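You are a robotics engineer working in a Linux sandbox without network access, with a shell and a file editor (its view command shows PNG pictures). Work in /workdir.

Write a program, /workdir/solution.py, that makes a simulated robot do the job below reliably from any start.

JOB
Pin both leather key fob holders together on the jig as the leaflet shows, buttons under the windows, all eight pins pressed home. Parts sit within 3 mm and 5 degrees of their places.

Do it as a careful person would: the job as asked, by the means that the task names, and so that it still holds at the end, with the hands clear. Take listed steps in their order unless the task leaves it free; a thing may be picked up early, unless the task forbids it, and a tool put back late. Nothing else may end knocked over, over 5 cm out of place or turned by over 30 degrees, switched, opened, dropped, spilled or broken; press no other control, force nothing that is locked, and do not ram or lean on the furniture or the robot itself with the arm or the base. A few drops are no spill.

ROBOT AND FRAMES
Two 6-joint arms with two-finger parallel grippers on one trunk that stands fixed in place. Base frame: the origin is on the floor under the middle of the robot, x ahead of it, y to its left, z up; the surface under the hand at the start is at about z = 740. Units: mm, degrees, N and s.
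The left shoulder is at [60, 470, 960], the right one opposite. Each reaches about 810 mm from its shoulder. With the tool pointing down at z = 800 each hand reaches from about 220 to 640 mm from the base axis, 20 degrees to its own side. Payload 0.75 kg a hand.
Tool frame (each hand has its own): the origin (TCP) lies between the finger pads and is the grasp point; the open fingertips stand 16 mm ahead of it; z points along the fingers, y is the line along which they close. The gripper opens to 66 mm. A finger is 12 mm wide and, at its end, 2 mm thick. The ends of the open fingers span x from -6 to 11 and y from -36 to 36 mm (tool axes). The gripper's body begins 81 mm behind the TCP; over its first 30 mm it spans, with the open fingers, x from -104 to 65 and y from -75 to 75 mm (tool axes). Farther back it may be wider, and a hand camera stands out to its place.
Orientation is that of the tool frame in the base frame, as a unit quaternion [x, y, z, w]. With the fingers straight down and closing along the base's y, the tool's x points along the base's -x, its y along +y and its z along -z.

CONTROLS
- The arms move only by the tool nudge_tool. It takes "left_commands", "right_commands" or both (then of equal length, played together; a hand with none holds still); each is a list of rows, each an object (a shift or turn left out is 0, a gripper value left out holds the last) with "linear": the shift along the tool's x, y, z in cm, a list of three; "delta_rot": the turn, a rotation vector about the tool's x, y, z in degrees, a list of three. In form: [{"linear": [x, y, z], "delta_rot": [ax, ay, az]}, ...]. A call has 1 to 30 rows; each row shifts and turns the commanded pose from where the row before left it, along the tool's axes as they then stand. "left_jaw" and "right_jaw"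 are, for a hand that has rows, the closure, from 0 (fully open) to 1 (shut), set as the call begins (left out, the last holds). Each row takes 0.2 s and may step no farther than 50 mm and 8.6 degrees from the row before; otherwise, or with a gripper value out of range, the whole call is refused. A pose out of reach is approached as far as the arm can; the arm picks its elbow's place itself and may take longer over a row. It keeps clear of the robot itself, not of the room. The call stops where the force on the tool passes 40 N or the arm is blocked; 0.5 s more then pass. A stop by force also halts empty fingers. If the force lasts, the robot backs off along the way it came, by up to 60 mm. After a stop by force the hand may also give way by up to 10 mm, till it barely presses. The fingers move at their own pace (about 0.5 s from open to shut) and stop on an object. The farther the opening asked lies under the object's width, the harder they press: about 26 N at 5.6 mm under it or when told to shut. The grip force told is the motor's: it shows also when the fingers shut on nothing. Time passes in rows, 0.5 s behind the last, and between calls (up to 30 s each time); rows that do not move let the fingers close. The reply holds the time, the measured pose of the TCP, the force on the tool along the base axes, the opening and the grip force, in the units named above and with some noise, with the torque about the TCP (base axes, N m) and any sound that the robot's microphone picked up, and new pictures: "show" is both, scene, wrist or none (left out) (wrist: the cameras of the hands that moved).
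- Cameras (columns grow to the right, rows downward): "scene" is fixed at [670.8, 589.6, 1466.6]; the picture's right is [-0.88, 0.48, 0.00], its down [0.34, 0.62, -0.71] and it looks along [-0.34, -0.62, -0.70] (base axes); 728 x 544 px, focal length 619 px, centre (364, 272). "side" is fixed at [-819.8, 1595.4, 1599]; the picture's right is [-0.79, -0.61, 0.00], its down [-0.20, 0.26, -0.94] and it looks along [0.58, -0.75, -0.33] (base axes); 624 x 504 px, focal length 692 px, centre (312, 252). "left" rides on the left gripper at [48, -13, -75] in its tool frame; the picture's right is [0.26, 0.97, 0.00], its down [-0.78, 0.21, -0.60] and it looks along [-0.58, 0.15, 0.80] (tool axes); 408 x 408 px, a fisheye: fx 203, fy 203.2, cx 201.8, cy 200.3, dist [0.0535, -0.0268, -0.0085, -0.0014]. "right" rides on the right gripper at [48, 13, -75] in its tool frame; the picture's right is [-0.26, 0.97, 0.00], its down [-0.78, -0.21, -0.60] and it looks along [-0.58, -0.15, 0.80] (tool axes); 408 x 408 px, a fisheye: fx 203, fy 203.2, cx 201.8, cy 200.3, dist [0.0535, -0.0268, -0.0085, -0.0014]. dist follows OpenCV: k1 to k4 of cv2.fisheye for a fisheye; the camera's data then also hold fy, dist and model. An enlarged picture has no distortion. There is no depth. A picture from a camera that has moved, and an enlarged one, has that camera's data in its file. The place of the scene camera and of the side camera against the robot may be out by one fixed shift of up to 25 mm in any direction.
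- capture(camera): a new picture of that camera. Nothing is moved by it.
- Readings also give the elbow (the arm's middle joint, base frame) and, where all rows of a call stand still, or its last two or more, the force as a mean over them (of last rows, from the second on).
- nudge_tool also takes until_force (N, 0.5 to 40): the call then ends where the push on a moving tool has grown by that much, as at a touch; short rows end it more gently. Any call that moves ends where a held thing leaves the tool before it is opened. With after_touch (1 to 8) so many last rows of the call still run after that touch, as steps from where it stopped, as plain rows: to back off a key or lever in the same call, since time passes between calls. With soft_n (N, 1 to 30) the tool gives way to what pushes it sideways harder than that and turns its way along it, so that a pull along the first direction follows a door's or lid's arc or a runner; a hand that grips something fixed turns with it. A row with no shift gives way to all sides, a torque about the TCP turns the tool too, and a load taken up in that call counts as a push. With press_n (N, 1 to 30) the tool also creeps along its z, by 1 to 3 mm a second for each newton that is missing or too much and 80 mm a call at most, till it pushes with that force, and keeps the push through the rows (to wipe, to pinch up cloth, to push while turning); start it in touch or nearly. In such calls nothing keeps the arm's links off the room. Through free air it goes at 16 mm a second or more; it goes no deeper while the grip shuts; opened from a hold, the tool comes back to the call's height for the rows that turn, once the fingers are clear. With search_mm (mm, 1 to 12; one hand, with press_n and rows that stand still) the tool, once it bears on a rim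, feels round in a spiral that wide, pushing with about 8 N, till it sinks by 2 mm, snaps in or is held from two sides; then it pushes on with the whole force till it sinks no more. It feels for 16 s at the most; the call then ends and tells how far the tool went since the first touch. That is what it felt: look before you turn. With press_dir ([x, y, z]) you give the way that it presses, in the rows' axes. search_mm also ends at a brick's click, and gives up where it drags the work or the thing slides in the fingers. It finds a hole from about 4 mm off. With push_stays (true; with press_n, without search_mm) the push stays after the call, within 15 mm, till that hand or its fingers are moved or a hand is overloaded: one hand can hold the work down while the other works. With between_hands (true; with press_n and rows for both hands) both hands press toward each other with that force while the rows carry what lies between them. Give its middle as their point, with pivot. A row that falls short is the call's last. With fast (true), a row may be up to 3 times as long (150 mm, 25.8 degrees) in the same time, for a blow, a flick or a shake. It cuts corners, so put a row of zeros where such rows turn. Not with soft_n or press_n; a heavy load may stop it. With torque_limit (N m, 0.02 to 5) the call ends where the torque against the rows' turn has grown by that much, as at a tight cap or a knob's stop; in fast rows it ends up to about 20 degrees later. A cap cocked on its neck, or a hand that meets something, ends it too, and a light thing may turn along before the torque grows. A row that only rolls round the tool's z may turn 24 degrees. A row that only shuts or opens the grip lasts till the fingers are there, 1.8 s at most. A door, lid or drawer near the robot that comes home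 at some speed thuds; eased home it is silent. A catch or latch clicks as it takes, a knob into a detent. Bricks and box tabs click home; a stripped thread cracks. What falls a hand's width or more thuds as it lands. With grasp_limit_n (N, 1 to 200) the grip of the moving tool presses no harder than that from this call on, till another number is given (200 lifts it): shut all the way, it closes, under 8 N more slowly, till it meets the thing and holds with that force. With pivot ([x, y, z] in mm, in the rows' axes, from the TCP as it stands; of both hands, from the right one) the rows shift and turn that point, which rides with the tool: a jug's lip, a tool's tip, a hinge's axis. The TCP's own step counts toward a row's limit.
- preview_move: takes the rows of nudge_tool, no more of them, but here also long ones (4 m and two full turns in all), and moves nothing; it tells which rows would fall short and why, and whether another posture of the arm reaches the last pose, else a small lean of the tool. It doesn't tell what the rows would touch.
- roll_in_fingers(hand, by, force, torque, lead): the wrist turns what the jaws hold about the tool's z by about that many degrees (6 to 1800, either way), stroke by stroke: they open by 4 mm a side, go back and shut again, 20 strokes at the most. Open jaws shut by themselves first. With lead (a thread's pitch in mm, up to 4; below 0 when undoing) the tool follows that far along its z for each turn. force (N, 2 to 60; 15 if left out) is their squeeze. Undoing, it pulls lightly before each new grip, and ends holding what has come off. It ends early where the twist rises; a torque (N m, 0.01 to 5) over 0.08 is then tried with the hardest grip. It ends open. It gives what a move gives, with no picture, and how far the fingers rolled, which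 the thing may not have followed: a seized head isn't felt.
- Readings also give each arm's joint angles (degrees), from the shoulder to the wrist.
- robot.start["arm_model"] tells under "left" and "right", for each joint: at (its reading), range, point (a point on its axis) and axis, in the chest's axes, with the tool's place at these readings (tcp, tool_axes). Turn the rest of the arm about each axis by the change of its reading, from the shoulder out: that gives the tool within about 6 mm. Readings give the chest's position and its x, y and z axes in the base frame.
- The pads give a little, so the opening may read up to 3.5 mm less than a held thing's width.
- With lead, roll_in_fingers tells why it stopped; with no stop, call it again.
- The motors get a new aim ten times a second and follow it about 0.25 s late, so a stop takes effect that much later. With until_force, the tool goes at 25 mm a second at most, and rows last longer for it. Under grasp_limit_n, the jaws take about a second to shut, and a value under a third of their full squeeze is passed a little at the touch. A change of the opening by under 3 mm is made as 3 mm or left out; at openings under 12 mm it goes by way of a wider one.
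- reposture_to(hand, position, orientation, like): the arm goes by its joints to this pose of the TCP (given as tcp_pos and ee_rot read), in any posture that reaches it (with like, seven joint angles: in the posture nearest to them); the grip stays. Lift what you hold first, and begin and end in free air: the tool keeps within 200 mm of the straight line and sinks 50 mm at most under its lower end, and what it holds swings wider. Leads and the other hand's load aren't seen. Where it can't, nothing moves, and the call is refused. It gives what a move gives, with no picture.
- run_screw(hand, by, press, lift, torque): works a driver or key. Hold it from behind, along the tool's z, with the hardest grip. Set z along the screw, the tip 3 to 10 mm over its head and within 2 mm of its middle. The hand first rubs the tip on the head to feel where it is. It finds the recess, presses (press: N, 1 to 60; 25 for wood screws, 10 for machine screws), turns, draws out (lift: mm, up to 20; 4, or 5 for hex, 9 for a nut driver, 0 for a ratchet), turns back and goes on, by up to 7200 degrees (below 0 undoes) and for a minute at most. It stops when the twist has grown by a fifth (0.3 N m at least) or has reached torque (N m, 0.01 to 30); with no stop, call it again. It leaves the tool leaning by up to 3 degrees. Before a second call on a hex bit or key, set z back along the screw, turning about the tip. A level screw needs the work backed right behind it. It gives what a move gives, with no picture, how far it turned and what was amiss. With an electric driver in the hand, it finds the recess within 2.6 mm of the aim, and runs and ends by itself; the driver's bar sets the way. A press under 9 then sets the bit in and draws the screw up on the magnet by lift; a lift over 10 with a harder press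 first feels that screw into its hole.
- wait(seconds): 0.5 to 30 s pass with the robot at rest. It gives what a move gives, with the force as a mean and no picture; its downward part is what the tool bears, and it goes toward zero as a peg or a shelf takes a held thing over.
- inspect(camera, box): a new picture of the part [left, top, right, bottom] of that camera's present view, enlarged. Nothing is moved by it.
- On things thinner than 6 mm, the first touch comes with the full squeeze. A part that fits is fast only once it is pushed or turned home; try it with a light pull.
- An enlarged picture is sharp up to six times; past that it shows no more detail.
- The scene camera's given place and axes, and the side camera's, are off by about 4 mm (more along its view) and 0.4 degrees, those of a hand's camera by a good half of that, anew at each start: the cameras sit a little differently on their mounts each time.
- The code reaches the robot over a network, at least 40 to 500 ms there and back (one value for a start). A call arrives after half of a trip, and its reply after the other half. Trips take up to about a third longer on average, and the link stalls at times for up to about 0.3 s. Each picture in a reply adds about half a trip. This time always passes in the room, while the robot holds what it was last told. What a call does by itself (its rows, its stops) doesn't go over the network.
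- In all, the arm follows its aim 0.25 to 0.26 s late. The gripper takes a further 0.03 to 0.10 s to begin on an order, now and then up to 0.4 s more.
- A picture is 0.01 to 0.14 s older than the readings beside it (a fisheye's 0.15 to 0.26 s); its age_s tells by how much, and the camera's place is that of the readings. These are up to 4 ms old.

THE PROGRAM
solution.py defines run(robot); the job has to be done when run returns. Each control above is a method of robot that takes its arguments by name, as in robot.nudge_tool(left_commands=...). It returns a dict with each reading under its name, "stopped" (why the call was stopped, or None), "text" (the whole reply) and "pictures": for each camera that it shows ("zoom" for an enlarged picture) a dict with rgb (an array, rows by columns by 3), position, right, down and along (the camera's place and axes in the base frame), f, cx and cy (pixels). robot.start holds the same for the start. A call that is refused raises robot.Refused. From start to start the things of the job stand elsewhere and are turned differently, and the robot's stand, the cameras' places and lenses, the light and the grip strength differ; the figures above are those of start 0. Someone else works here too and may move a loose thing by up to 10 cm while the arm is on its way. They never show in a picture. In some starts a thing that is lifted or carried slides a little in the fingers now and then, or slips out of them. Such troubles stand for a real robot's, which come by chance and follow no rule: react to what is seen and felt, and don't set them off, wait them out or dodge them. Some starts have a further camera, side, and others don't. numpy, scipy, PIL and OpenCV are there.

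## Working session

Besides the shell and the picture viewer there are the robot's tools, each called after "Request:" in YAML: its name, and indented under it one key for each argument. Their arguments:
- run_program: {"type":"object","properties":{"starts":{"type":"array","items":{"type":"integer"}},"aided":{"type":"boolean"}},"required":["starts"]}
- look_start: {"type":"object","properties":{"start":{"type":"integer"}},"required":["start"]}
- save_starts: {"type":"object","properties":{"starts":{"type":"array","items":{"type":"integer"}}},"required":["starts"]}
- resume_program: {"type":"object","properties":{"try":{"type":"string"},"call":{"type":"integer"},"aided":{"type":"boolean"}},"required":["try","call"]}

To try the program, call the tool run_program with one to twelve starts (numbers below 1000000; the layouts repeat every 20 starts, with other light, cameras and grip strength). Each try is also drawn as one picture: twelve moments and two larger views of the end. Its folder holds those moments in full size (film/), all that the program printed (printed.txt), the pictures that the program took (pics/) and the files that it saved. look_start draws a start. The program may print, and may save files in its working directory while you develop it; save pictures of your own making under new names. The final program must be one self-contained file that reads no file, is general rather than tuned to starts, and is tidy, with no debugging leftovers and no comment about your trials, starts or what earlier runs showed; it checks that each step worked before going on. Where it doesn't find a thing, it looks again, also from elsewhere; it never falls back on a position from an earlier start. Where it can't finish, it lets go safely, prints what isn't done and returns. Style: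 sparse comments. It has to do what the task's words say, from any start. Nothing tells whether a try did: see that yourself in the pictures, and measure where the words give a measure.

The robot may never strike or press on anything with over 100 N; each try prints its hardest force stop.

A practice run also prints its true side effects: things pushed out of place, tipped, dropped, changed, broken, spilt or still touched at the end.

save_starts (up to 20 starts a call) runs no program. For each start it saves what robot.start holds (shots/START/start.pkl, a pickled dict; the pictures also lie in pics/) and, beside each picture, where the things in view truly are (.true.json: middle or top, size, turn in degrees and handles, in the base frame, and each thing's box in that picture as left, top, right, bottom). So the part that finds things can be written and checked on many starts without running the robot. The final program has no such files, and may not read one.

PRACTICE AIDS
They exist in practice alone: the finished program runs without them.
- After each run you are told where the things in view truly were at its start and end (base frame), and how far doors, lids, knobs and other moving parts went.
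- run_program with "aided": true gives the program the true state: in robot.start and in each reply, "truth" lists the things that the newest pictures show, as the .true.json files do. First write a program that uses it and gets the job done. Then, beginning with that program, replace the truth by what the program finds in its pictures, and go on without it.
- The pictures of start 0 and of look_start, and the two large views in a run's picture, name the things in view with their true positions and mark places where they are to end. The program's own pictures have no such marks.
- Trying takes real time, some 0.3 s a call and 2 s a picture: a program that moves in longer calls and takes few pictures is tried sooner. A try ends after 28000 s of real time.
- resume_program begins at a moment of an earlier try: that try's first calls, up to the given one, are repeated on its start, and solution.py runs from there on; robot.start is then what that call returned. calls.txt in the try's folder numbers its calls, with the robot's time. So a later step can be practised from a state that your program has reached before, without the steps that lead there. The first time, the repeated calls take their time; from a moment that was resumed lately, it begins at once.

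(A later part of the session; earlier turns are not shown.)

Request:
run_program:
  starts: [60,61,63,66,68,71,72,73,75,77,78,79]
  aided: false

```text
start 60: the program ran to its end; ended at 2363 s after 1336 calls; force stops 2, the hardest at 53 N; side effects: none; picture: runs/049_start60/film.png
truly, at the start (base frame, mm): plain shell middle [505.0, 120.0, 763.0], turned 0.0 degrees; car remote middle [557.0, -73.0, 761.0], turned 94.0 degrees; ring welt middle [489.0, 208.0, 761.0], turned 0.0 degrees; window shell middle [505.0, 296.0, 765.0], turned 0.0 degrees; plain shell middle [505.0, -190.0, 763.0], turned 0.0 degrees; car remote middle [363.0, -210.0, 761.0], turned -68.0 degrees; ring welt middle [489.0, -278.0, 761.0], turned 0.0 degrees; window shell middle [505.0, -366.0, 765.0], turned 0.0 degrees; stitching pin middle [293.0, -10.0, 746.0], turned 180.0 degrees; stitching pin middle [301.0, 251.0, 751.0], turned -159.0 degrees; stitching pin middle [580.0, 147.0, 758.0], turned 2.0 degrees; stitching pin middle [297.0, 12.0, 746.0], turned -163.0 degrees; stitching pin middle [541.0, 2.0, 758.0], turned 38.0 degrees; stitching pin middle [369.0, -86.0, 758.0], turned -91.0 degrees; stitching pin middle [605.0, -350.0, 746.0], turned 79.0 degrees; stitching pin middle [287.0, -338.0, 746.0], turned 180.0 degrees
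truly, at the end (base frame, mm): plain shell middle [465.0, 21.0, 783.0], turned -1.0 degrees; car remote middle [465.0, 21.0, 791.0], turned -1.0 degrees; ring welt middle [449.0, 21.0, 790.0], turned -1.0 degrees; window shell middle [465.0, 21.0, 798.0], turned -1.0 degrees; plain shell middle [464.0, -91.0, 783.0], turned -1.0 degrees; car remote middle [464.0, -91.0, 791.0], turned 0.0 degrees; ring welt middle [448.0, -91.0, 790.0], turned -1.0 degrees; window shell middle [464.0, -92.0, 798.0], turned -1.0 degrees; stitching pin middle [428.0, -70.0, 797.0], turned -84.0 degrees; stitching pin middle [428.0, -113.0, 797.0], turned 97.0 degrees; stitching pin middle [502.0, -1.0, 797.0], turned 174.0 degrees; stitching pin middle [429.0, -1.0, 797.0], turned 126.0 degrees; stitching pin middle [502.0, 41.0, 797.0], turned 116.0 degrees; stitching pin middle [501.0, -70.0, 797.0], turned 163.0 degrees; stitching pin middle [429.0, 42.0, 797.0], turned -149.0 degrees; stitching pin middle [501.0, -113.0, 797.0], turned -46.0 degrees
Trying again: the brass pin needs another grasp.
Trying again: the fingers missed the brass pin.
Trying again: the brass pin needs another grasp.
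Trying again: the brass pin needs another grasp.
Trying again: the fingers missed the brass pin.
Trying again: the fingers missed the brass pin.
Trying again: the brass pin needs another grasp.
Trying again: the brass pin needs another grasp.
Trying again: the brass pin needs another grasp.
Both holders are pinned, all eight pins home.

start 61: the program ran to its end; ended at 1656 s after 1120 calls; force stops 0; side effects: none; picture: runs/049_start61/film.png
truly, at the start (base frame, mm): plain shell middle [505.0, 120.0, 763.0], turned 0.0 degrees; car remote middle [407.0, 118.0, 761.0], turned 128.0 degrees; ring welt middle [489.0, 208.0, 761.0], turned 0.0 degrees; window shell middle [505.0, 296.0, 765.0], turned 0.0 degrees; plain shell middle [505.0, -190.0, 763.0], turned 0.0 degrees; car remote middle [370.0, -185.0, 761.0], turned 0.0 degrees; ring welt middle [489.0, -278.0, 761.0], turned 0.0 degrees; window shell middle [505.0, -366.0, 765.0], turned 0.0 degrees; stitching pin middle [325.0, -29.0, 758.0], turned 43.0 degrees; stitching pin middle [295.0, -31.0, 746.0], turned 76.0 degrees; stitching pin middle [377.0, 297.0, 758.0], turned -39.0 degrees; stitching pin middle [321.0, 257.0, 758.0], turned -34.0 degrees; stitching pin middle [350.0, -106.0, 758.0], turned 59.0 degrees; stitching pin middle [347.0, -221.0, 758.0], turned 72.0 degrees; stitching pin middle [377.0, -224.0, 758.0], turned 66.0 degrees; stitching pin middle [295.0, -311.0, 750.0], turned -36.0 degrees
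truly, at the end (base frame, mm): plain shell middle [461.0, 21.0, 783.0], turned 0.0 degrees; car remote middle [461.0, 21.0, 791.0], turned 0.0 degrees; ring welt middle [445.0, 21.0, 790.0], turned 0.0 degrees; window shell middle [461.0, 21.0, 798.0], turned 0.0 degrees; plain shell middle [461.0, -91.0, 783.0], turned 0.0 degrees; car remote middle [460.0, -91.0, 791.0], turned 0.0 degrees; ring welt middle [444.0, -91.0, 790.0], turned 0.0 degrees; window shell middle [461.0, -91.0, 798.0], turned 0.0 degrees; stitching pin middle [498.0, -112.0, 797.0], turned -164.0 degrees; stitching pin middle [425.0, -112.0, 797.0], turned -174.0 degrees; stitching pin middle [498.0, 42.0, 797.0], turned 116.0 degrees; stitching pin middle [425.0, 0.0, 797.0], turned -143.0 degrees; stitching pin middle [498.0, 0.0, 797.0], turned -152.0 degrees; stitching pin middle [425.0, -69.0, 797.0], turned 132.0 degrees; stitching pin middle [498.0, -69.0, 797.0], turned 167.0 degrees; stitching pin middle [425.0, 43.0, 797.0], turned -52.0 degrees
Trying again: the brass pin is no longer where it was.
Trying again: the brass pin needs another grasp.
Both holders are pinned, all eight pins home.

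start 63: the program ran to its end; ended at 1843 s after 1095 calls; force stops 0; side effects: none; picture: runs/049_start63/film.png
truly, at the start (base frame, mm): plain shell middle [505.0, 120.0, 763.0], turned 0.0 degrees; car remote middle [390.0, 112.0, 761.0], turned -15.0 degrees; ring welt middle [489.0, 208.0, 761.0], turned 0.0 degrees; window shell middle [505.0, 296.0, 765.0], turned 0.0 degrees; plain shell middle [505.0, -190.0, 763.0], turned 0.0 degrees; car remote middle [345.0, -66.0, 761.0], turned -119.0 degrees; ring welt middle [489.0, -278.0, 761.0], turned 0.0 degrees; window shell middle [505.0, -366.0, 765.0], turned 0.0 degrees; stitching pin middle [343.0, 354.0, 751.0], turned 85.0 degrees; stitching pin middle [411.0, 328.0, 758.0], turned 5.0 degrees; stitching pin middle [283.0, 203.0, 746.0], turned -121.0 degrees; stitching pin middle [403.0, 279.0, 758.0], turned -73.0 degrees; stitching pin middle [599.0, -203.0, 746.0], turned -76.0 degrees; stitching pin middle [617.0, -331.0, 746.0], turned -178.0 degrees; stitching pin middle [387.0, -206.0, 758.0], turned 77.0 degrees; stitching pin middle [422.0, -405.0, 758.0], turned -29.0 degrees
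truly, at the end (base frame, mm): plain shell middle [461.0, 21.0, 783.0], turned 0.0 degrees; car remote middle [461.0, 21.0, 791.0], turned 1.0 degrees; ring welt middle [445.0, 21.0, 790.0], turned 0.0 degrees; window shell middle [461.0, 21.0, 798.0], turned 0.0 degrees; plain shell middle [461.0, -91.0, 783.0], turned 0.0 degrees; car remote middle [461.0, -91.0, 791.0], turned 0.0 degrees; ring welt middle [445.0, -91.0, 790.0], turned 0.0 degrees; window shell middle [461.0, -91.0, 798.0], turned 0.0 degrees; stitching pin middle [498.0, 42.0, 797.0], turned 86.0 degrees; stitching pin middle [425.0, 42.0, 797.0], turned 65.0 degrees; stitching pin middle [425.0, -1.0, 797.0], turned -155.0 degrees; stitching pin middle [498.0, -1.0, 797.0], turned 175.0 degrees; stitching pin middle [425.0, -113.0, 797.0], turned -176.0 degrees; stitching pin middle [425.0, -70.0, 797.0], turned 49.0 degrees; stitching pin middle [498.0, -70.0, 797.0], turned -164.0 degrees; stitching pin middle [498.0, -113.0, 797.0], turned -164.0 degrees
Both holders are pinned, all eight pins home.

start 66: the program ran to its end; ended at 1991 s after 1131 calls; force stops 0; side effects: none; picture: runs/049_start66/film.png
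truly, at the start (base frame, mm): plain shell middle [505.0, 120.0, 763.0], turned 0.0 degrees; car remote middle [353.0, 81.0, 761.0], turned 109.0 degrees; ring welt middle [489.0, 208.0, 761.0], turned 0.0 degrees; window shell middle [505.0, 296.0, 765.0], turned 0.0 degrees; plain shell middle [505.0, -190.0, 763.0], turned 0.0 degrees; car remote middle [584.0, 15.0, 761.0], turned 51.0 degrees; ring welt middle [489.0, -278.0, 761.0], turned 0.0 degrees; window shell middle [505.0, -366.0, 765.0], turned 0.0 degrees; stitching pin middle [431.0, 304.0, 758.0], turned 169.0 degrees; stitching pin middle [315.0, 21.0, 758.0], turned 55.0 degrees; stitching pin middle [383.0, 305.0, 758.0], turned -117.0 degrees; stitching pin middle [313.0, 157.0, 758.0], turned -158.0 degrees; stitching pin middle [384.0, -279.0, 758.0], turned 98.0 degrees; stitching pin middle [435.0, -171.0, 758.0], turned 115.0 degrees; stitching pin middle [359.0, -67.0, 758.0], turned -32.0 degrees; stitching pin middle [593.0, -381.0, 746.0], turned -93.0 degrees
truly, at the end (base frame, mm): plain shell middle [461.0, 22.0, 783.0], turned 0.0 degrees; car remote middle [461.0, 22.0, 791.0], turned 0.0 degrees; ring welt middle [444.0, 22.0, 790.0], turned 0.0 degrees; window shell middle [461.0, 22.0, 798.0], turned 0.0 degrees; plain shell middle [461.0, -91.0, 783.0], turned 0.0 degrees; car remote middle [461.0, -91.0, 791.0], turned 0.0 degrees; ring welt middle [444.0, -91.0, 790.0], turned 0.0 degrees; window shell middle [461.0, -91.0, 798.0], turned 0.0 degrees; stitching pin middle [424.0, 43.0, 797.0], turned 161.0 degrees; stitching pin middle [425.0, -69.0, 797.0], turned 167.0 degrees; stitching pin middle [497.0, 43.0, 797.0], turned 115.0 degrees; stitching pin middle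 [424.0, 0.0, 797.0], turned 176.0 degrees; stitching pin middle [498.0, -112.0, 797.0], turned 167.0 degrees; stitching pin middle [498.0, -69.0, 797.0], turned -165.0 degrees; stitching pin middle [497.0, 0.0, 797.0], turned 174.0 degrees; stitching pin middle [425.0, -112.0, 797.0], turned -124.0 degrees
Both holders are pinned, all eight pins home.

start 68: the program ran to its end; ended at 1963 s after 1062 calls; force stops 0; side effects: none; picture: runs/049_start68/film.png
truly, at the start (base frame, mm): plain shell middle [505.0, 120.0, 763.0], turned 0.0 degrees; car remote middle [358.0, 97.0, 761.0], turned -76.0 degrees; ring welt middle [488.0, 208.0, 761.0], turned 0.0 degrees; window shell middle [505.0, 296.0, 765.0], turned 0.0 degrees; plain shell middle [505.0, -190.0, 763.0], turned 0.0 degrees; car remote middle [348.0, -178.0, 761.0], turned -74.0 degrees; ring welt middle [489.0, -278.0, 761.0], turned 0.0 degrees; window shell middle [505.0, -366.0, 765.0], turned 0.0 degrees; stitching pin middle [321.0, 227.0, 758.0], turned 103.0 degrees; stitching pin middle [412.0, 337.0, 758.0], turned 92.0 degrees; stitching pin middle [577.0, 200.0, 758.0], turned -24.0 degrees; stitching pin middle [457.0, 348.0, 752.0], turned 110.0 degrees; stitching pin middle [344.0, -111.0, 758.0], turned -83.0 degrees; stitching pin middle [430.0, -196.0, 758.0], turned 17.0 degrees; stitching pin middle [437.0, -348.0, 758.0], turned -21.0 degrees; stitching pin middle [315.0, -122.0, 758.0], turned 161.0 degrees
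truly, at the end (base frame, mm): plain shell middle [461.0, 21.0, 783.0], turned 0.0 degrees; car remote middle [461.0, 22.0, 791.0], turned 0.0 degrees; ring welt middle [445.0, 22.0, 790.0], turned 0.0 degrees; window shell middle [461.0, 22.0, 798.0], turned 0.0 degrees; plain shell middle [461.0, -91.0, 783.0], turned 0.0 degrees; car remote middle [462.0, -90.0, 791.0], turned 0.0 degrees; ring welt middle [445.0, -91.0, 790.0], turned 0.0 degrees; window shell middle [461.0, -91.0, 798.0], turned 0.0 degrees; stitching pin middle [425.0, -112.0, 797.0], turned 155.0 degrees; stitching pin middle [498.0, -112.0, 797.0], turned 136.0 degrees; stitching pin middle [425.0, 43.0, 797.0], turned 96.0 degrees; stitching pin middle [498.0, 0.0, 797.0], turned 173.0 degrees; stitching pin middle [425.0, -69.0, 797.0], turned 164.0 degrees; stitching pin middle [425.0, 0.0, 797.0], turned 174.0 degrees; stitching pin middle [498.0, -69.0, 797.0], turned -166.0 degrees; stitching pin middle [498.0, 43.0, 797.0], turned -163.0 degrees
Trying again: the brass pin has slipped out of the fingers.
Both holders are pinned, all eight pins home.

start 71: the program ran to its end; ended at 1649 s after 1066 calls; force stops 0; side effects: none; picture: runs/049_start71/film.png
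truly, at the start (base frame, mm): plain shell middle [505.0, 120.0, 763.0], turned 0.0 degrees; car remote middle [595.0, -29.0, 757.0], turned -75.0 degrees; ring welt middle [489.0, 208.0, 761.0], turned 0.0 degrees; window shell middle [505.0, 296.0, 765.0], turned 0.0 degrees; plain shell middle [505.0, -190.0, 763.0], turned 0.0 degrees; car remote middle [569.0, 44.0, 761.0], turned 21.0 degrees; ring welt middle [489.0, -278.0, 761.0], turned 0.0 degrees; window shell middle [505.0, -366.0, 765.0], turned 0.0 degrees; stitching pin middle [326.0, 348.0, 752.0], turned 74.0 degrees; stitching pin middle [588.0, 301.0, 752.0], turned -28.0 degrees; stitching pin middle [447.0, 348.0, 752.0], turned 98.0 degrees; stitching pin middle [390.0, 331.0, 758.0], turned 26.0 degrees; stitching pin middle [426.0, -212.0, 758.0], turned 12.0 degrees; stitching pin middle [619.0, -306.0, 746.0], turned -152.0 degrees; stitching pin middle [384.0, -299.0, 758.0], turned -13.0 degrees; stitching pin middle [323.0, -157.0, 758.0], turned 2.0 degrees
truly, at the end (base frame, mm): plain shell middle [461.0, 21.0, 783.0], turned 0.0 degrees; car remote middle [461.0, 21.0, 791.0], turned 0.0 degrees; ring welt middle [445.0, 21.0, 790.0], turned 0.0 degrees; window shell middle [461.0, 21.0, 798.0], turned 0.0 degrees; plain shell middle [461.0, -91.0, 783.0], turned 0.0 degrees; car remote middle [461.0, -91.0, 791.0], turned 0.0 degrees; ring welt middle [444.0, -91.0, 790.0], turned 0.0 degrees; window shell middle [461.0, -91.0, 798.0], turned 0.0 degrees; stitching pin middle [425.0, 43.0, 797.0], turned 176.0 degrees; stitching pin middle [425.0, 0.0, 797.0], turned -142.0 degrees; stitching pin middle [498.0, 43.0, 797.0], turned 164.0 degrees; stitching pin middle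 [425.0, -69.0, 797.0], turned 144.0 degrees; stitching pin middle [498.0, -69.0, 797.0], turned 171.0 degrees; stitching pin middle [425.0, -112.0, 797.0], turned 26.0 degrees; stitching pin middle [498.0, -112.0, 797.0], turned -165.0 degrees; stitching pin middle [498.0, 0.0, 797.0], turned 176.0 degrees
Trying again: the black remote needs another grasp.
Both holders are pinned, all eight pins home.

start 72: the program ran to its end; ended at 1924 s after 1169 calls; force stops 0; side effects: none; picture: runs/049_start72/film.png
truly, at the start (base frame, mm): plain shell middle [505.0, 70.0, 763.0], turned 0.0 degrees; car remote middle [348.0, 11.0, 761.0], turned -13.0 degrees; ring welt middle [488.0, 158.0, 761.0], turned 0.0 degrees; window shell middle [505.0, 246.0, 765.0], turned 0.0 degrees; plain shell middle [505.0, -240.0, 763.0], turned 0.0 degrees; car remote middle [347.0, -242.0, 761.0], turned 56.0 degrees; ring welt middle [489.0, -328.0, 761.0], turned 0.0 degrees; window shell middle [505.0, -416.0, 765.0], turned 0.0 degrees; stitching pin middle [409.0, 212.0, 758.0], turned 174.0 degrees; stitching pin middle [434.0, 245.0, 758.0], turned 75.0 degrees; stitching pin middle [396.0, 253.0, 758.0], turned 84.0 degrees; stitching pin middle [291.0, 111.0, 746.0], turned 146.0 degrees; stitching pin middle [588.0, -321.0, 752.0], turned 0.0 degrees; stitching pin middle [557.0, -143.0, 758.0], turned -56.0 degrees; stitching pin middle [419.0, -405.0, 758.0], turned -150.0 degrees; stitching pin middle [298.0, -385.0, 746.0], turned -178.0 degrees
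truly, at the end (base frame, mm): plain shell middle [462.0, -29.0, 783.0], turned 0.0 degrees; car remote middle [461.0, -29.0, 791.0], turned 1.0 degrees; ring welt middle [444.0, -29.0, 790.0], turned 0.0 degrees; window shell middle [461.0, -29.0, 798.0], turned 0.0 degrees; plain shell middle [461.0, -141.0, 783.0], turned 0.0 degrees; car remote middle [462.0, -140.0, 791.0], turned 0.0 degrees; ring welt middle [445.0, -141.0, 790.0], turned 0.0 degrees; window shell middle [461.0, -141.0, 798.0], turned 0.0 degrees; stitching pin middle [425.0, -8.0, 797.0], turned 110.0 degrees; stitching pin middle [498.0, -120.0, 797.0], turned 125.0 degrees; stitching pin middle [498.0, -51.0, 797.0], turned 145.0 degrees; stitching pin middle [425.0, -51.0, 797.0], turned -155.0 degrees; stitching pin middle [425.0, -120.0, 797.0], turned -173.0 degrees; stitching pin middle [498.0, -8.0, 797.0], turned -143.0 degrees; stitching pin middle [498.0, -163.0, 797.0], turned -163.0 degrees; stitching pin middle [425.0, -163.0, 797.0], turned 126.0 degrees
Trying again: the blue remote does not sit right.
Trying again: the pin was held up 2 mm into its hole.
Both holders are pinned, all eight pins home.

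start 73: the program ran to its end; ended at 1870 s after 1144 calls; force stops 0; side effects: none; picture: runs/049_start73/film.png
truly, at the start (base frame, mm): plain shell middle [605.0, 120.0, 763.0], turned 0.0 degrees; car remote middle [464.0, 141.0, 761.0], turned -32.0 degrees; ring welt middle [589.0, 208.0, 761.0], turned 0.0 degrees; window shell middle [605.0, 296.0, 765.0], turned 0.0 degrees; plain shell middle [605.0, -190.0, 763.0], turned 0.0 degrees; car remote middle [450.0, -98.0, 761.0], turned 61.0 degrees; ring welt middle [589.0, -278.0, 761.0], turned 0.0 degrees; window shell middle [605.0, -366.0, 765.0], turned 0.0 degrees; stitching pin middle [732.0, 246.0, 746.0], turned 95.0 degrees; stitching pin middle [399.0, 55.0, 751.0], turned 59.0 degrees; stitching pin middle [417.0, 250.0, 758.0], turned -64.0 degrees; stitching pin middle [542.0, 288.0, 758.0], turned -7.0 degrees; stitching pin middle [645.0, -97.0, 758.0], turned -83.0 degrees; stitching pin middle [485.0, -279.0, 758.0], turned -18.0 degrees; stitching pin middle [450.0, -191.0, 758.0], turned 70.0 degrees; stitching pin middle [400.0, -112.0, 758.0], turned -74.0 degrees
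truly, at the end (base frame, mm): plain shell middle [561.0, 21.0, 783.0], turned 0.0 degrees; car remote middle [561.0, 21.0, 791.0], turned 0.0 degrees; ring welt middle [544.0, 21.0, 790.0], turned 0.0 degrees; window shell middle [560.0, 21.0, 798.0], turned 0.0 degrees; plain shell middle [561.0, -91.0, 783.0], turned 0.0 degrees; car remote middle [560.0, -91.0, 791.0], turned -1.0 degrees; ring welt middle [544.0, -91.0, 790.0], turned 0.0 degrees; window shell middle [560.0, -91.0, 798.0], turned 0.0 degrees; stitching pin middle [524.0, 43.0, 797.0], turned -125.0 degrees; stitching pin middle [597.0, -112.0, 797.0], turned 46.0 degrees; stitching pin middle [524.0, 0.0, 797.0], turned 176.0 degrees; stitching pin middle [597.0, 43.0, 797.0], turned 137.0 degrees; stitching pin middle [597.0, -69.0, 797.0], turned -164.0 degrees; stitching pin middle [524.0, -112.0, 797.0], turned 175.0 degrees; stitching pin middle [597.0, 0.0, 797.0], turned -174.0 degrees; stitching pin middle [524.0, -69.0, 797.0], turned -142.0 degrees
Trying again: the brass pin is no longer where it was.
Trying again: the brass pin has slid in the fingers.
Both holders are pinned, all eight pins home.

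start 75: the program ran to its end; ended at 1697 s after 1143 calls; force stops 0; side effects: none; picture: runs/049_start75/film.png
truly, at the start (base frame, mm): plain shell middle [505.0, 70.0, 763.0], turned 0.0 degrees; car remote middle [390.0, 90.0, 761.0], turned 178.0 degrees; ring welt middle [489.0, 158.0, 761.0], turned 0.0 degrees; window shell middle [505.0, 246.0, 765.0], turned 0.0 degrees; plain shell middle [505.0, -240.0, 763.0], turned 0.0 degrees; car remote middle [561.0, -112.0, 761.0], turned -149.0 degrees; ring welt middle [489.0, -328.0, 761.0], turned 0.0 degrees; window shell middle [505.0, -416.0, 765.0], turned 0.0 degrees; stitching pin middle [290.0, -130.0, 746.0], turned 99.0 degrees; stitching pin middle [383.0, 259.0, 758.0], turned -29.0 degrees; stitching pin middle [305.0, 49.0, 758.0], turned 70.0 degrees; stitching pin middle [398.0, 162.0, 758.0], turned -74.0 degrees; stitching pin middle [600.0, -169.0, 760.0], turned 14.0 degrees; stitching pin middle [601.0, -256.0, 746.0], turned -16.0 degrees; stitching pin middle [341.0, -239.0, 758.0], turned -167.0 degrees; stitching pin middle [339.0, -167.0, 758.0], turned -6.0 degrees
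truly, at the end (base frame, mm): plain shell middle [461.0, -29.0, 783.0], turned 0.0 degrees; car remote middle [461.0, -29.0, 791.0], turned 0.0 degrees; ring welt middle [444.0, -29.0, 790.0], turned 0.0 degrees; window shell middle [460.0, -29.0, 798.0], turned 0.0 degrees; plain shell middle [461.0, -141.0, 783.0], turned 0.0 degrees; car remote middle [461.0, -141.0, 791.0], turned 1.0 degrees; ring welt middle [445.0, -141.0, 790.0], turned 0.0 degrees; window shell middle [461.0, -141.0, 798.0], turned 0.0 degrees; stitching pin middle [425.0, -50.0, 797.0], turned 177.0 degrees; stitching pin middle [424.0, -7.0, 797.0], turned 109.0 degrees; stitching pin middle [498.0, -119.0, 797.0], turned 165.0 degrees; stitching pin middle [498.0, -50.0, 797.0], turned 174.0 degrees; stitching pin middle [425.0, -162.0, 797.0], turned 24.0 degrees; stitching pin middle [425.0, -119.0, 797.0], turned 56.0 degrees; stitching pin middle [498.0, -162.0, 797.0], turned -166.0 degrees; stitching pin middle [497.0, -7.0, 797.0], turned -144.0 degrees
Trying again: the right arm was stopped on its way.
Trying again: the brass pin has got away.
Trying again: the brass pin is no longer where it was.
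Both holders are pinned, all eight pins home.

start 77: the program ran to its end; ended at 2097 s after 1225 calls; force stops 0; side effects: none; picture: runs/049_start77/film.png
truly, at the start (base frame, mm): plain shell middle [555.0, 120.0, 763.0], turned 0.0 degrees; car remote middle [626.0, 5.0, 761.0], turned 28.0 degrees; ring welt middle [539.0, 208.0, 761.0], turned 0.0 degrees; window shell middle [555.0, 296.0, 765.0], turned 0.0 degrees; plain shell middle [555.0, -190.0, 763.0], turned 0.0 degrees; car remote middle [392.0, -160.0, 761.0], turned -88.0 degrees; ring welt middle [539.0, -278.0, 761.0], turned 0.0 degrees; window shell middle [555.0, -366.0, 765.0], turned 0.0 degrees; stitching pin middle [343.0, 269.0, 746.0], turned -89.0 degrees; stitching pin middle [418.0, 341.0, 758.0], turned 69.0 degrees; stitching pin middle [373.0, 20.0, 758.0], turned -7.0 degrees; stitching pin middle [354.0, -38.0, 758.0], turned 88.0 degrees; stitching pin middle [407.0, 5.0, 758.0], turned 173.0 degrees; stitching pin middle [427.0, -348.0, 758.0], turned -108.0 degrees; stitching pin middle [440.0, -283.0, 758.0], turned -110.0 degrees; stitching pin middle [383.0, -400.0, 758.0], turned 5.0 degrees
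truly, at the end (base frame, mm): plain shell middle [510.0, 21.0, 783.0], turned 0.0 degrees; car remote middle [511.0, 21.0, 791.0], turned 0.0 degrees; ring welt middle [494.0, 21.0, 790.0], turned 0.0 degrees; window shell middle [510.0, 21.0, 798.0], turned 0.0 degrees; plain shell middle [511.0, -91.0, 783.0], turned 0.0 degrees; car remote middle [511.0, -91.0, 791.0], turned 0.0 degrees; ring welt middle [494.0, -91.0, 790.0], turned 0.0 degrees; window shell middle [510.0, -91.0, 798.0], turned 0.0 degrees; stitching pin middle [474.0, -113.0, 797.0], turned -126.0 degrees; stitching pin middle [474.0, -1.0, 797.0], turned 145.0 degrees; stitching pin middle [547.0, -1.0, 797.0], turned 175.0 degrees; stitching pin middle [547.0, -70.0, 797.0], turned -126.0 degrees; stitching pin middle [547.0, -113.0, 797.0], turned -165.0 degrees; stitching pin middle [474.0, 42.0, 797.0], turned -143.0 degrees; balm tin middle [475.0, 646.0, 748.0], turned -85.0 degrees; duster middle [595.0, 486.0, 759.0], its own corners [[530.0, 417.0, 742.0], [494.0, 500.0, 751.0], [669.0, 488.0, 741.0], [631.0, 401.0, 741.0]], 24% lying open
Trying again: the brass pin needs another grasp.
Trying again: the pin was held up 7 mm into its hole.
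Trying again: the brass pin needs another grasp.
Both holders are pinned, all eight pins home.

start 78: the program ran to its end; ended at 1752 s after 1052 calls; force stops 0; side effects: none; picture: runs/049_start78/film.png
truly, at the start (base frame, mm): plain shell middle [505.0, 120.0, 763.0], turned 0.0 degrees; car remote middle [577.0, 27.0, 761.0], turned -173.0 degrees; ring welt middle [489.0, 208.0, 761.0], turned 0.0 degrees; window shell middle [505.0, 296.0, 765.0], turned 0.0 degrees; plain shell middle [505.0, -190.0, 763.0], turned 0.0 degrees; car remote middle [581.0, -98.0, 761.0], turned -123.0 degrees; ring welt middle [489.0, -278.0, 761.0], turned 0.0 degrees; window shell middle [505.0, -366.0, 765.0], turned 0.0 degrees; stitching pin middle [323.0, -133.0, 758.0], turned -28.0 degrees; stitching pin middle [298.0, 175.0, 758.0], turned 55.0 degrees; stitching pin middle [307.0, 82.0, 758.0], turned 11.0 degrees; stitching pin middle [376.0, 365.0, 746.0], turned 35.0 degrees; stitching pin middle [371.0, -164.0, 758.0], turned 27.0 degrees; stitching pin middle [401.0, -308.0, 758.0], turned 63.0 degrees; stitching pin middle [438.0, -220.0, 758.0], turned 13.0 degrees; stitching pin middle [381.0, -423.0, 758.0], turned 3.0 degrees
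truly, at the end (base frame, mm): plain shell middle [461.0, 21.0, 783.0], turned 0.0 degrees; car remote middle [461.0, 20.0, 791.0], turned 0.0 degrees; ring welt middle [444.0, 21.0, 790.0], turned 0.0 degrees; window shell middle [461.0, 21.0, 798.0], turned 0.0 degrees; plain shell middle [461.0, -91.0, 783.0], turned 0.0 degrees; car remote middle [461.0, -91.0, 791.0], turned 0.0 degrees; ring welt middle [444.0, -91.0, 790.0], turned 0.0 degrees; window shell middle [461.0, -91.0, 798.0], turned 0.0 degrees; stitching pin middle [425.0, 43.0, 797.0], turned 89.0 degrees; stitching pin middle [425.0, 0.0, 797.0], turned 145.0 degrees; stitching pin middle [498.0, 0.0, 797.0], turned 178.0 degrees; stitching pin middle [424.0, -112.0, 797.0], turned 126.0 degrees; stitching pin middle [497.0, -112.0, 797.0], turned -164.0 degrees; stitching pin middle [498.0, 43.0, 797.0], turned -175.0 degrees; stitching pin middle [497.0, -69.0, 797.0], turned 166.0 degrees; stitching pin middle [424.0, -69.0, 797.0], turned -164.0 degrees
Both holders are pinned, all eight pins home.

start 79: the program ran to its end; ended at 1757 s after 1130 calls; force stops 0; side effects: none; picture: runs/049_start79/film.png
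truly, at the start (base frame, mm): plain shell middle [505.0, 120.0, 763.0], turned 0.0 degrees; car remote middle [342.0, 79.0, 761.0], turned -11.0 degrees; ring welt middle [489.0, 208.0, 761.0], turned 0.0 degrees; window shell middle [505.0, 296.0, 765.0], turned 0.0 degrees; plain shell middle [505.0, -190.0, 763.0], turned 0.0 degrees; car remote middle [370.0, -185.0, 761.0], turned 0.0 degrees; ring welt middle [489.0, -278.0, 761.0], turned 0.0 degrees; window shell middle [505.0, -366.0, 765.0], turned 0.0 degrees; stitching pin middle [298.0, -26.0, 758.0], turned -157.0 degrees; stitching pin middle [318.0, 386.0, 746.0], turned -155.0 degrees; stitching pin middle [543.0, 352.0, 751.0], turned 97.0 degrees; stitching pin middle [373.0, 226.0, 758.0], turned -59.0 degrees; stitching pin middle [403.0, -282.0, 758.0], turned -24.0 degrees; stitching pin middle [430.0, -219.0, 758.0], turned 3.0 degrees; stitching pin middle [355.0, -55.0, 758.0], turned 121.0 degrees; stitching pin middle [330.0, -391.0, 758.0], turned 34.0 degrees
truly, at the end (base frame, mm): plain shell middle [461.0, 21.0, 783.0], turned 0.0 degrees; car remote middle [461.0, 21.0, 791.0], turned 1.0 degrees; ring welt middle [444.0, 21.0, 790.0], turned 0.0 degrees; window shell middle [461.0, 21.0, 798.0], turned 0.0 degrees; plain shell middle [461.0, -91.0, 783.0], turned 0.0 degrees; car remote middle [461.0, -91.0, 791.0], turned 0.0 degrees; ring welt middle [444.0, -91.0, 790.0], turned 0.0 degrees; window shell middle [461.0, -91.0, 798.0], turned 0.0 degrees; stitching pin middle [425.0, -69.0, 797.0], turned 166.0 degrees; stitching pin middle [425.0, 0.0, 797.0], turned -35.0 degrees; stitching pin middle [498.0, 42.0, 797.0], turned -177.0 degrees; stitching pin middle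 [425.0, -112.0, 797.0], turned 175.0 degrees; stitching pin middle [425.0, 43.0, 797.0], turned -142.0 degrees; stitching pin middle [498.0, -112.0, 797.0], turned -167.0 degrees; stitching pin middle [498.0, 0.0, 797.0], turned 148.0 degrees; stitching pin middle [498.0, -69.0, 797.0], turned 165.0 degrees
Both holders are pinned, all eight pins home.
```

View /workdir/runs/049_start77/film.png

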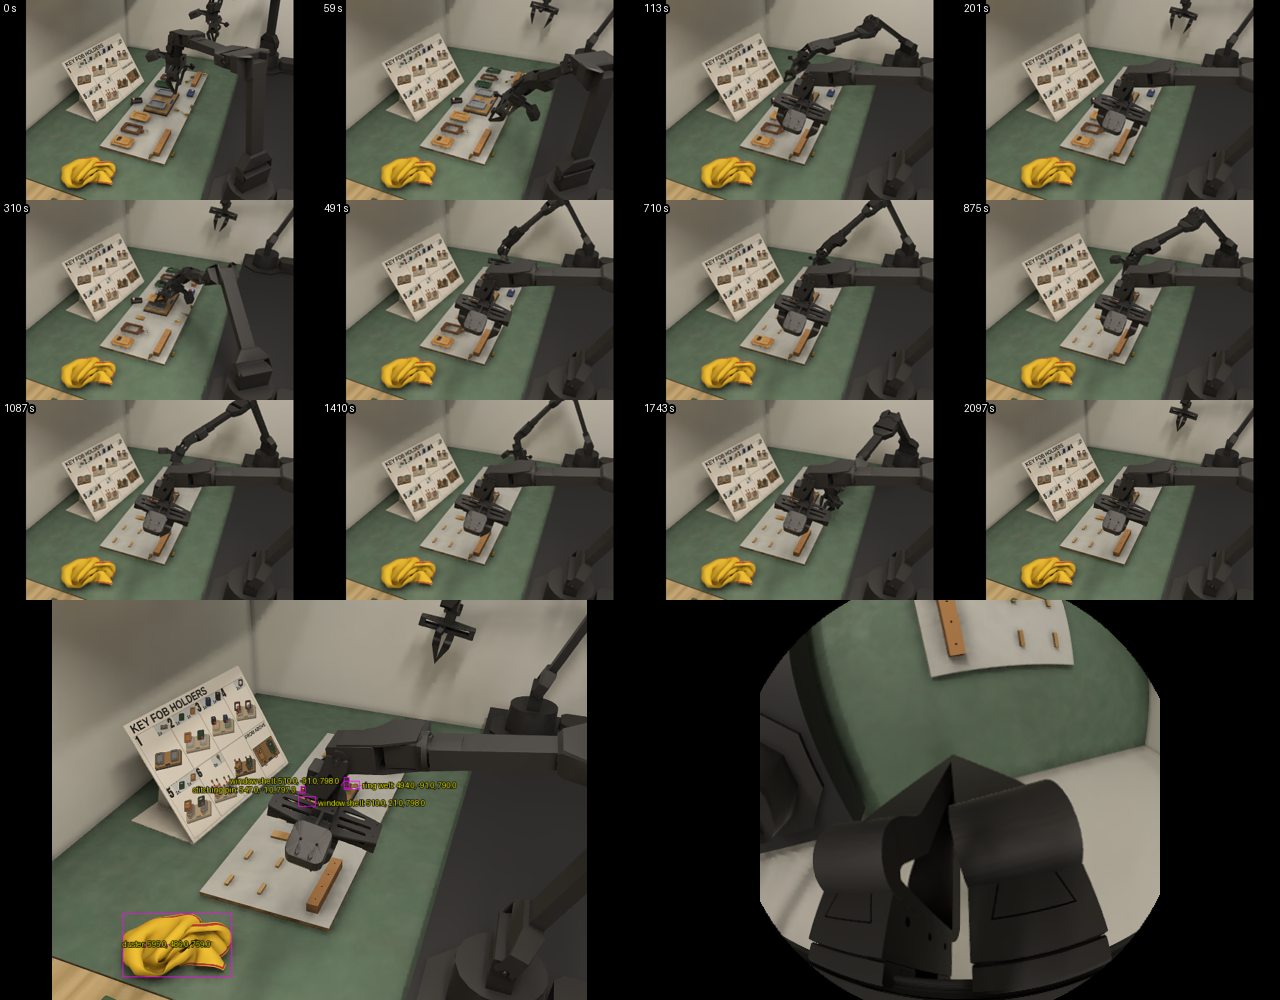

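View /workdir/runs/049_start60/film.png

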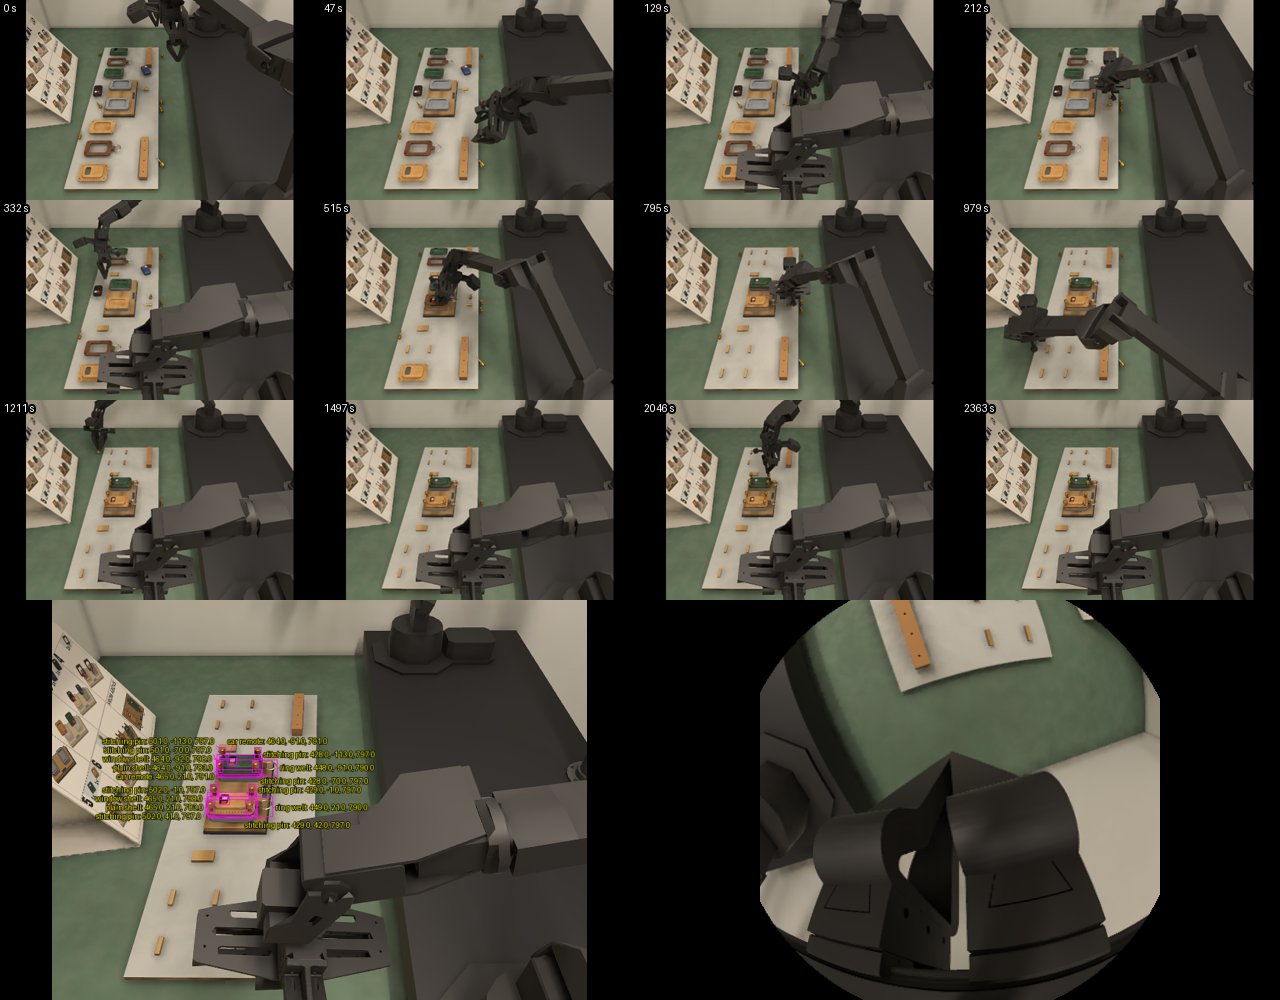

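```bash
cd /workdir && ls runs/049_start60 runs/049_start60/film && head -5 runs/049_start60/calls.txt | cut -c1-300; grep -n -i "stop" runs/049_start60/calls.txt | cut -c1-400 | head; ls runs/049_start60/pics | wc -l
```

```text
runs/049_start60:
calls.txt
film
film.png
pics
printed.txt
solution.py

runs/049_start60/film:
00_0s.png
01_47s.png
02_129s.png
03_212s.png
04_332s.png
05_515s.png
06_795s.png
07_979s.png
08_1211s.png
09_1497s.png
10_2046s.png
11_2363s.png
1 3.3 s nudge_tool
2 6.8 s nudge_tool
3 7.0 s capture
4 16.3 s nudge_tool
5 18.4 s nudge_tool
534
```

```bash
cd /workdir; ls runs | tail -15; ls runs/049_start77 | head; ls runs/049_start77/pics | tail -12; cat runs/049_start77/printed.txt; tail -5 runs/049_start77/calls.txt; echo; cat runs/049_start60/printed.txt
```

```text
046_start46
047_start31
048_start31
049_start60
049_start61
049_start63
049_start66
049_start68
049_start71
049_start72
049_start73
049_start75
049_start77
049_start78
049_start79
calls.txt
film
film.png
pics
printed.txt
solution.py
980_left.json
980_left.png
981_zoom.json
981_zoom.png
986_left.json
986_left.png
987_zoom.json
987_zoom.png
998_left.json
998_left.png
999_zoom.json
999_zoom.png
Trying again: the brass pin needs another grasp.
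Trying again: the pin was held up 7 mm into its hole.
Trying again: the brass pin needs another grasp.
Both holders are pinned, all eight pins home.
1221 2083.5 s nudge_tool
1222 2085.5 s nudge_tool
1223 2087.1 s nudge_tool
1224 2094.0 s nudge_tool
1225 2097.0 s nudge_tool

Trying again: the brass pin needs another grasp.
Trying again: the fingers missed the brass pin.
Trying again: the brass pin needs another grasp.
Trying again: the brass pin needs another grasp.
Trying again: the fingers missed the brass pin.
Trying again: the fingers missed the brass pin.
Trying again: the brass pin needs another grasp.
Trying again: the brass pin needs another grasp.
Trying again: the brass pin needs another grasp.
Both holders are pinned, all eight pins home.
```

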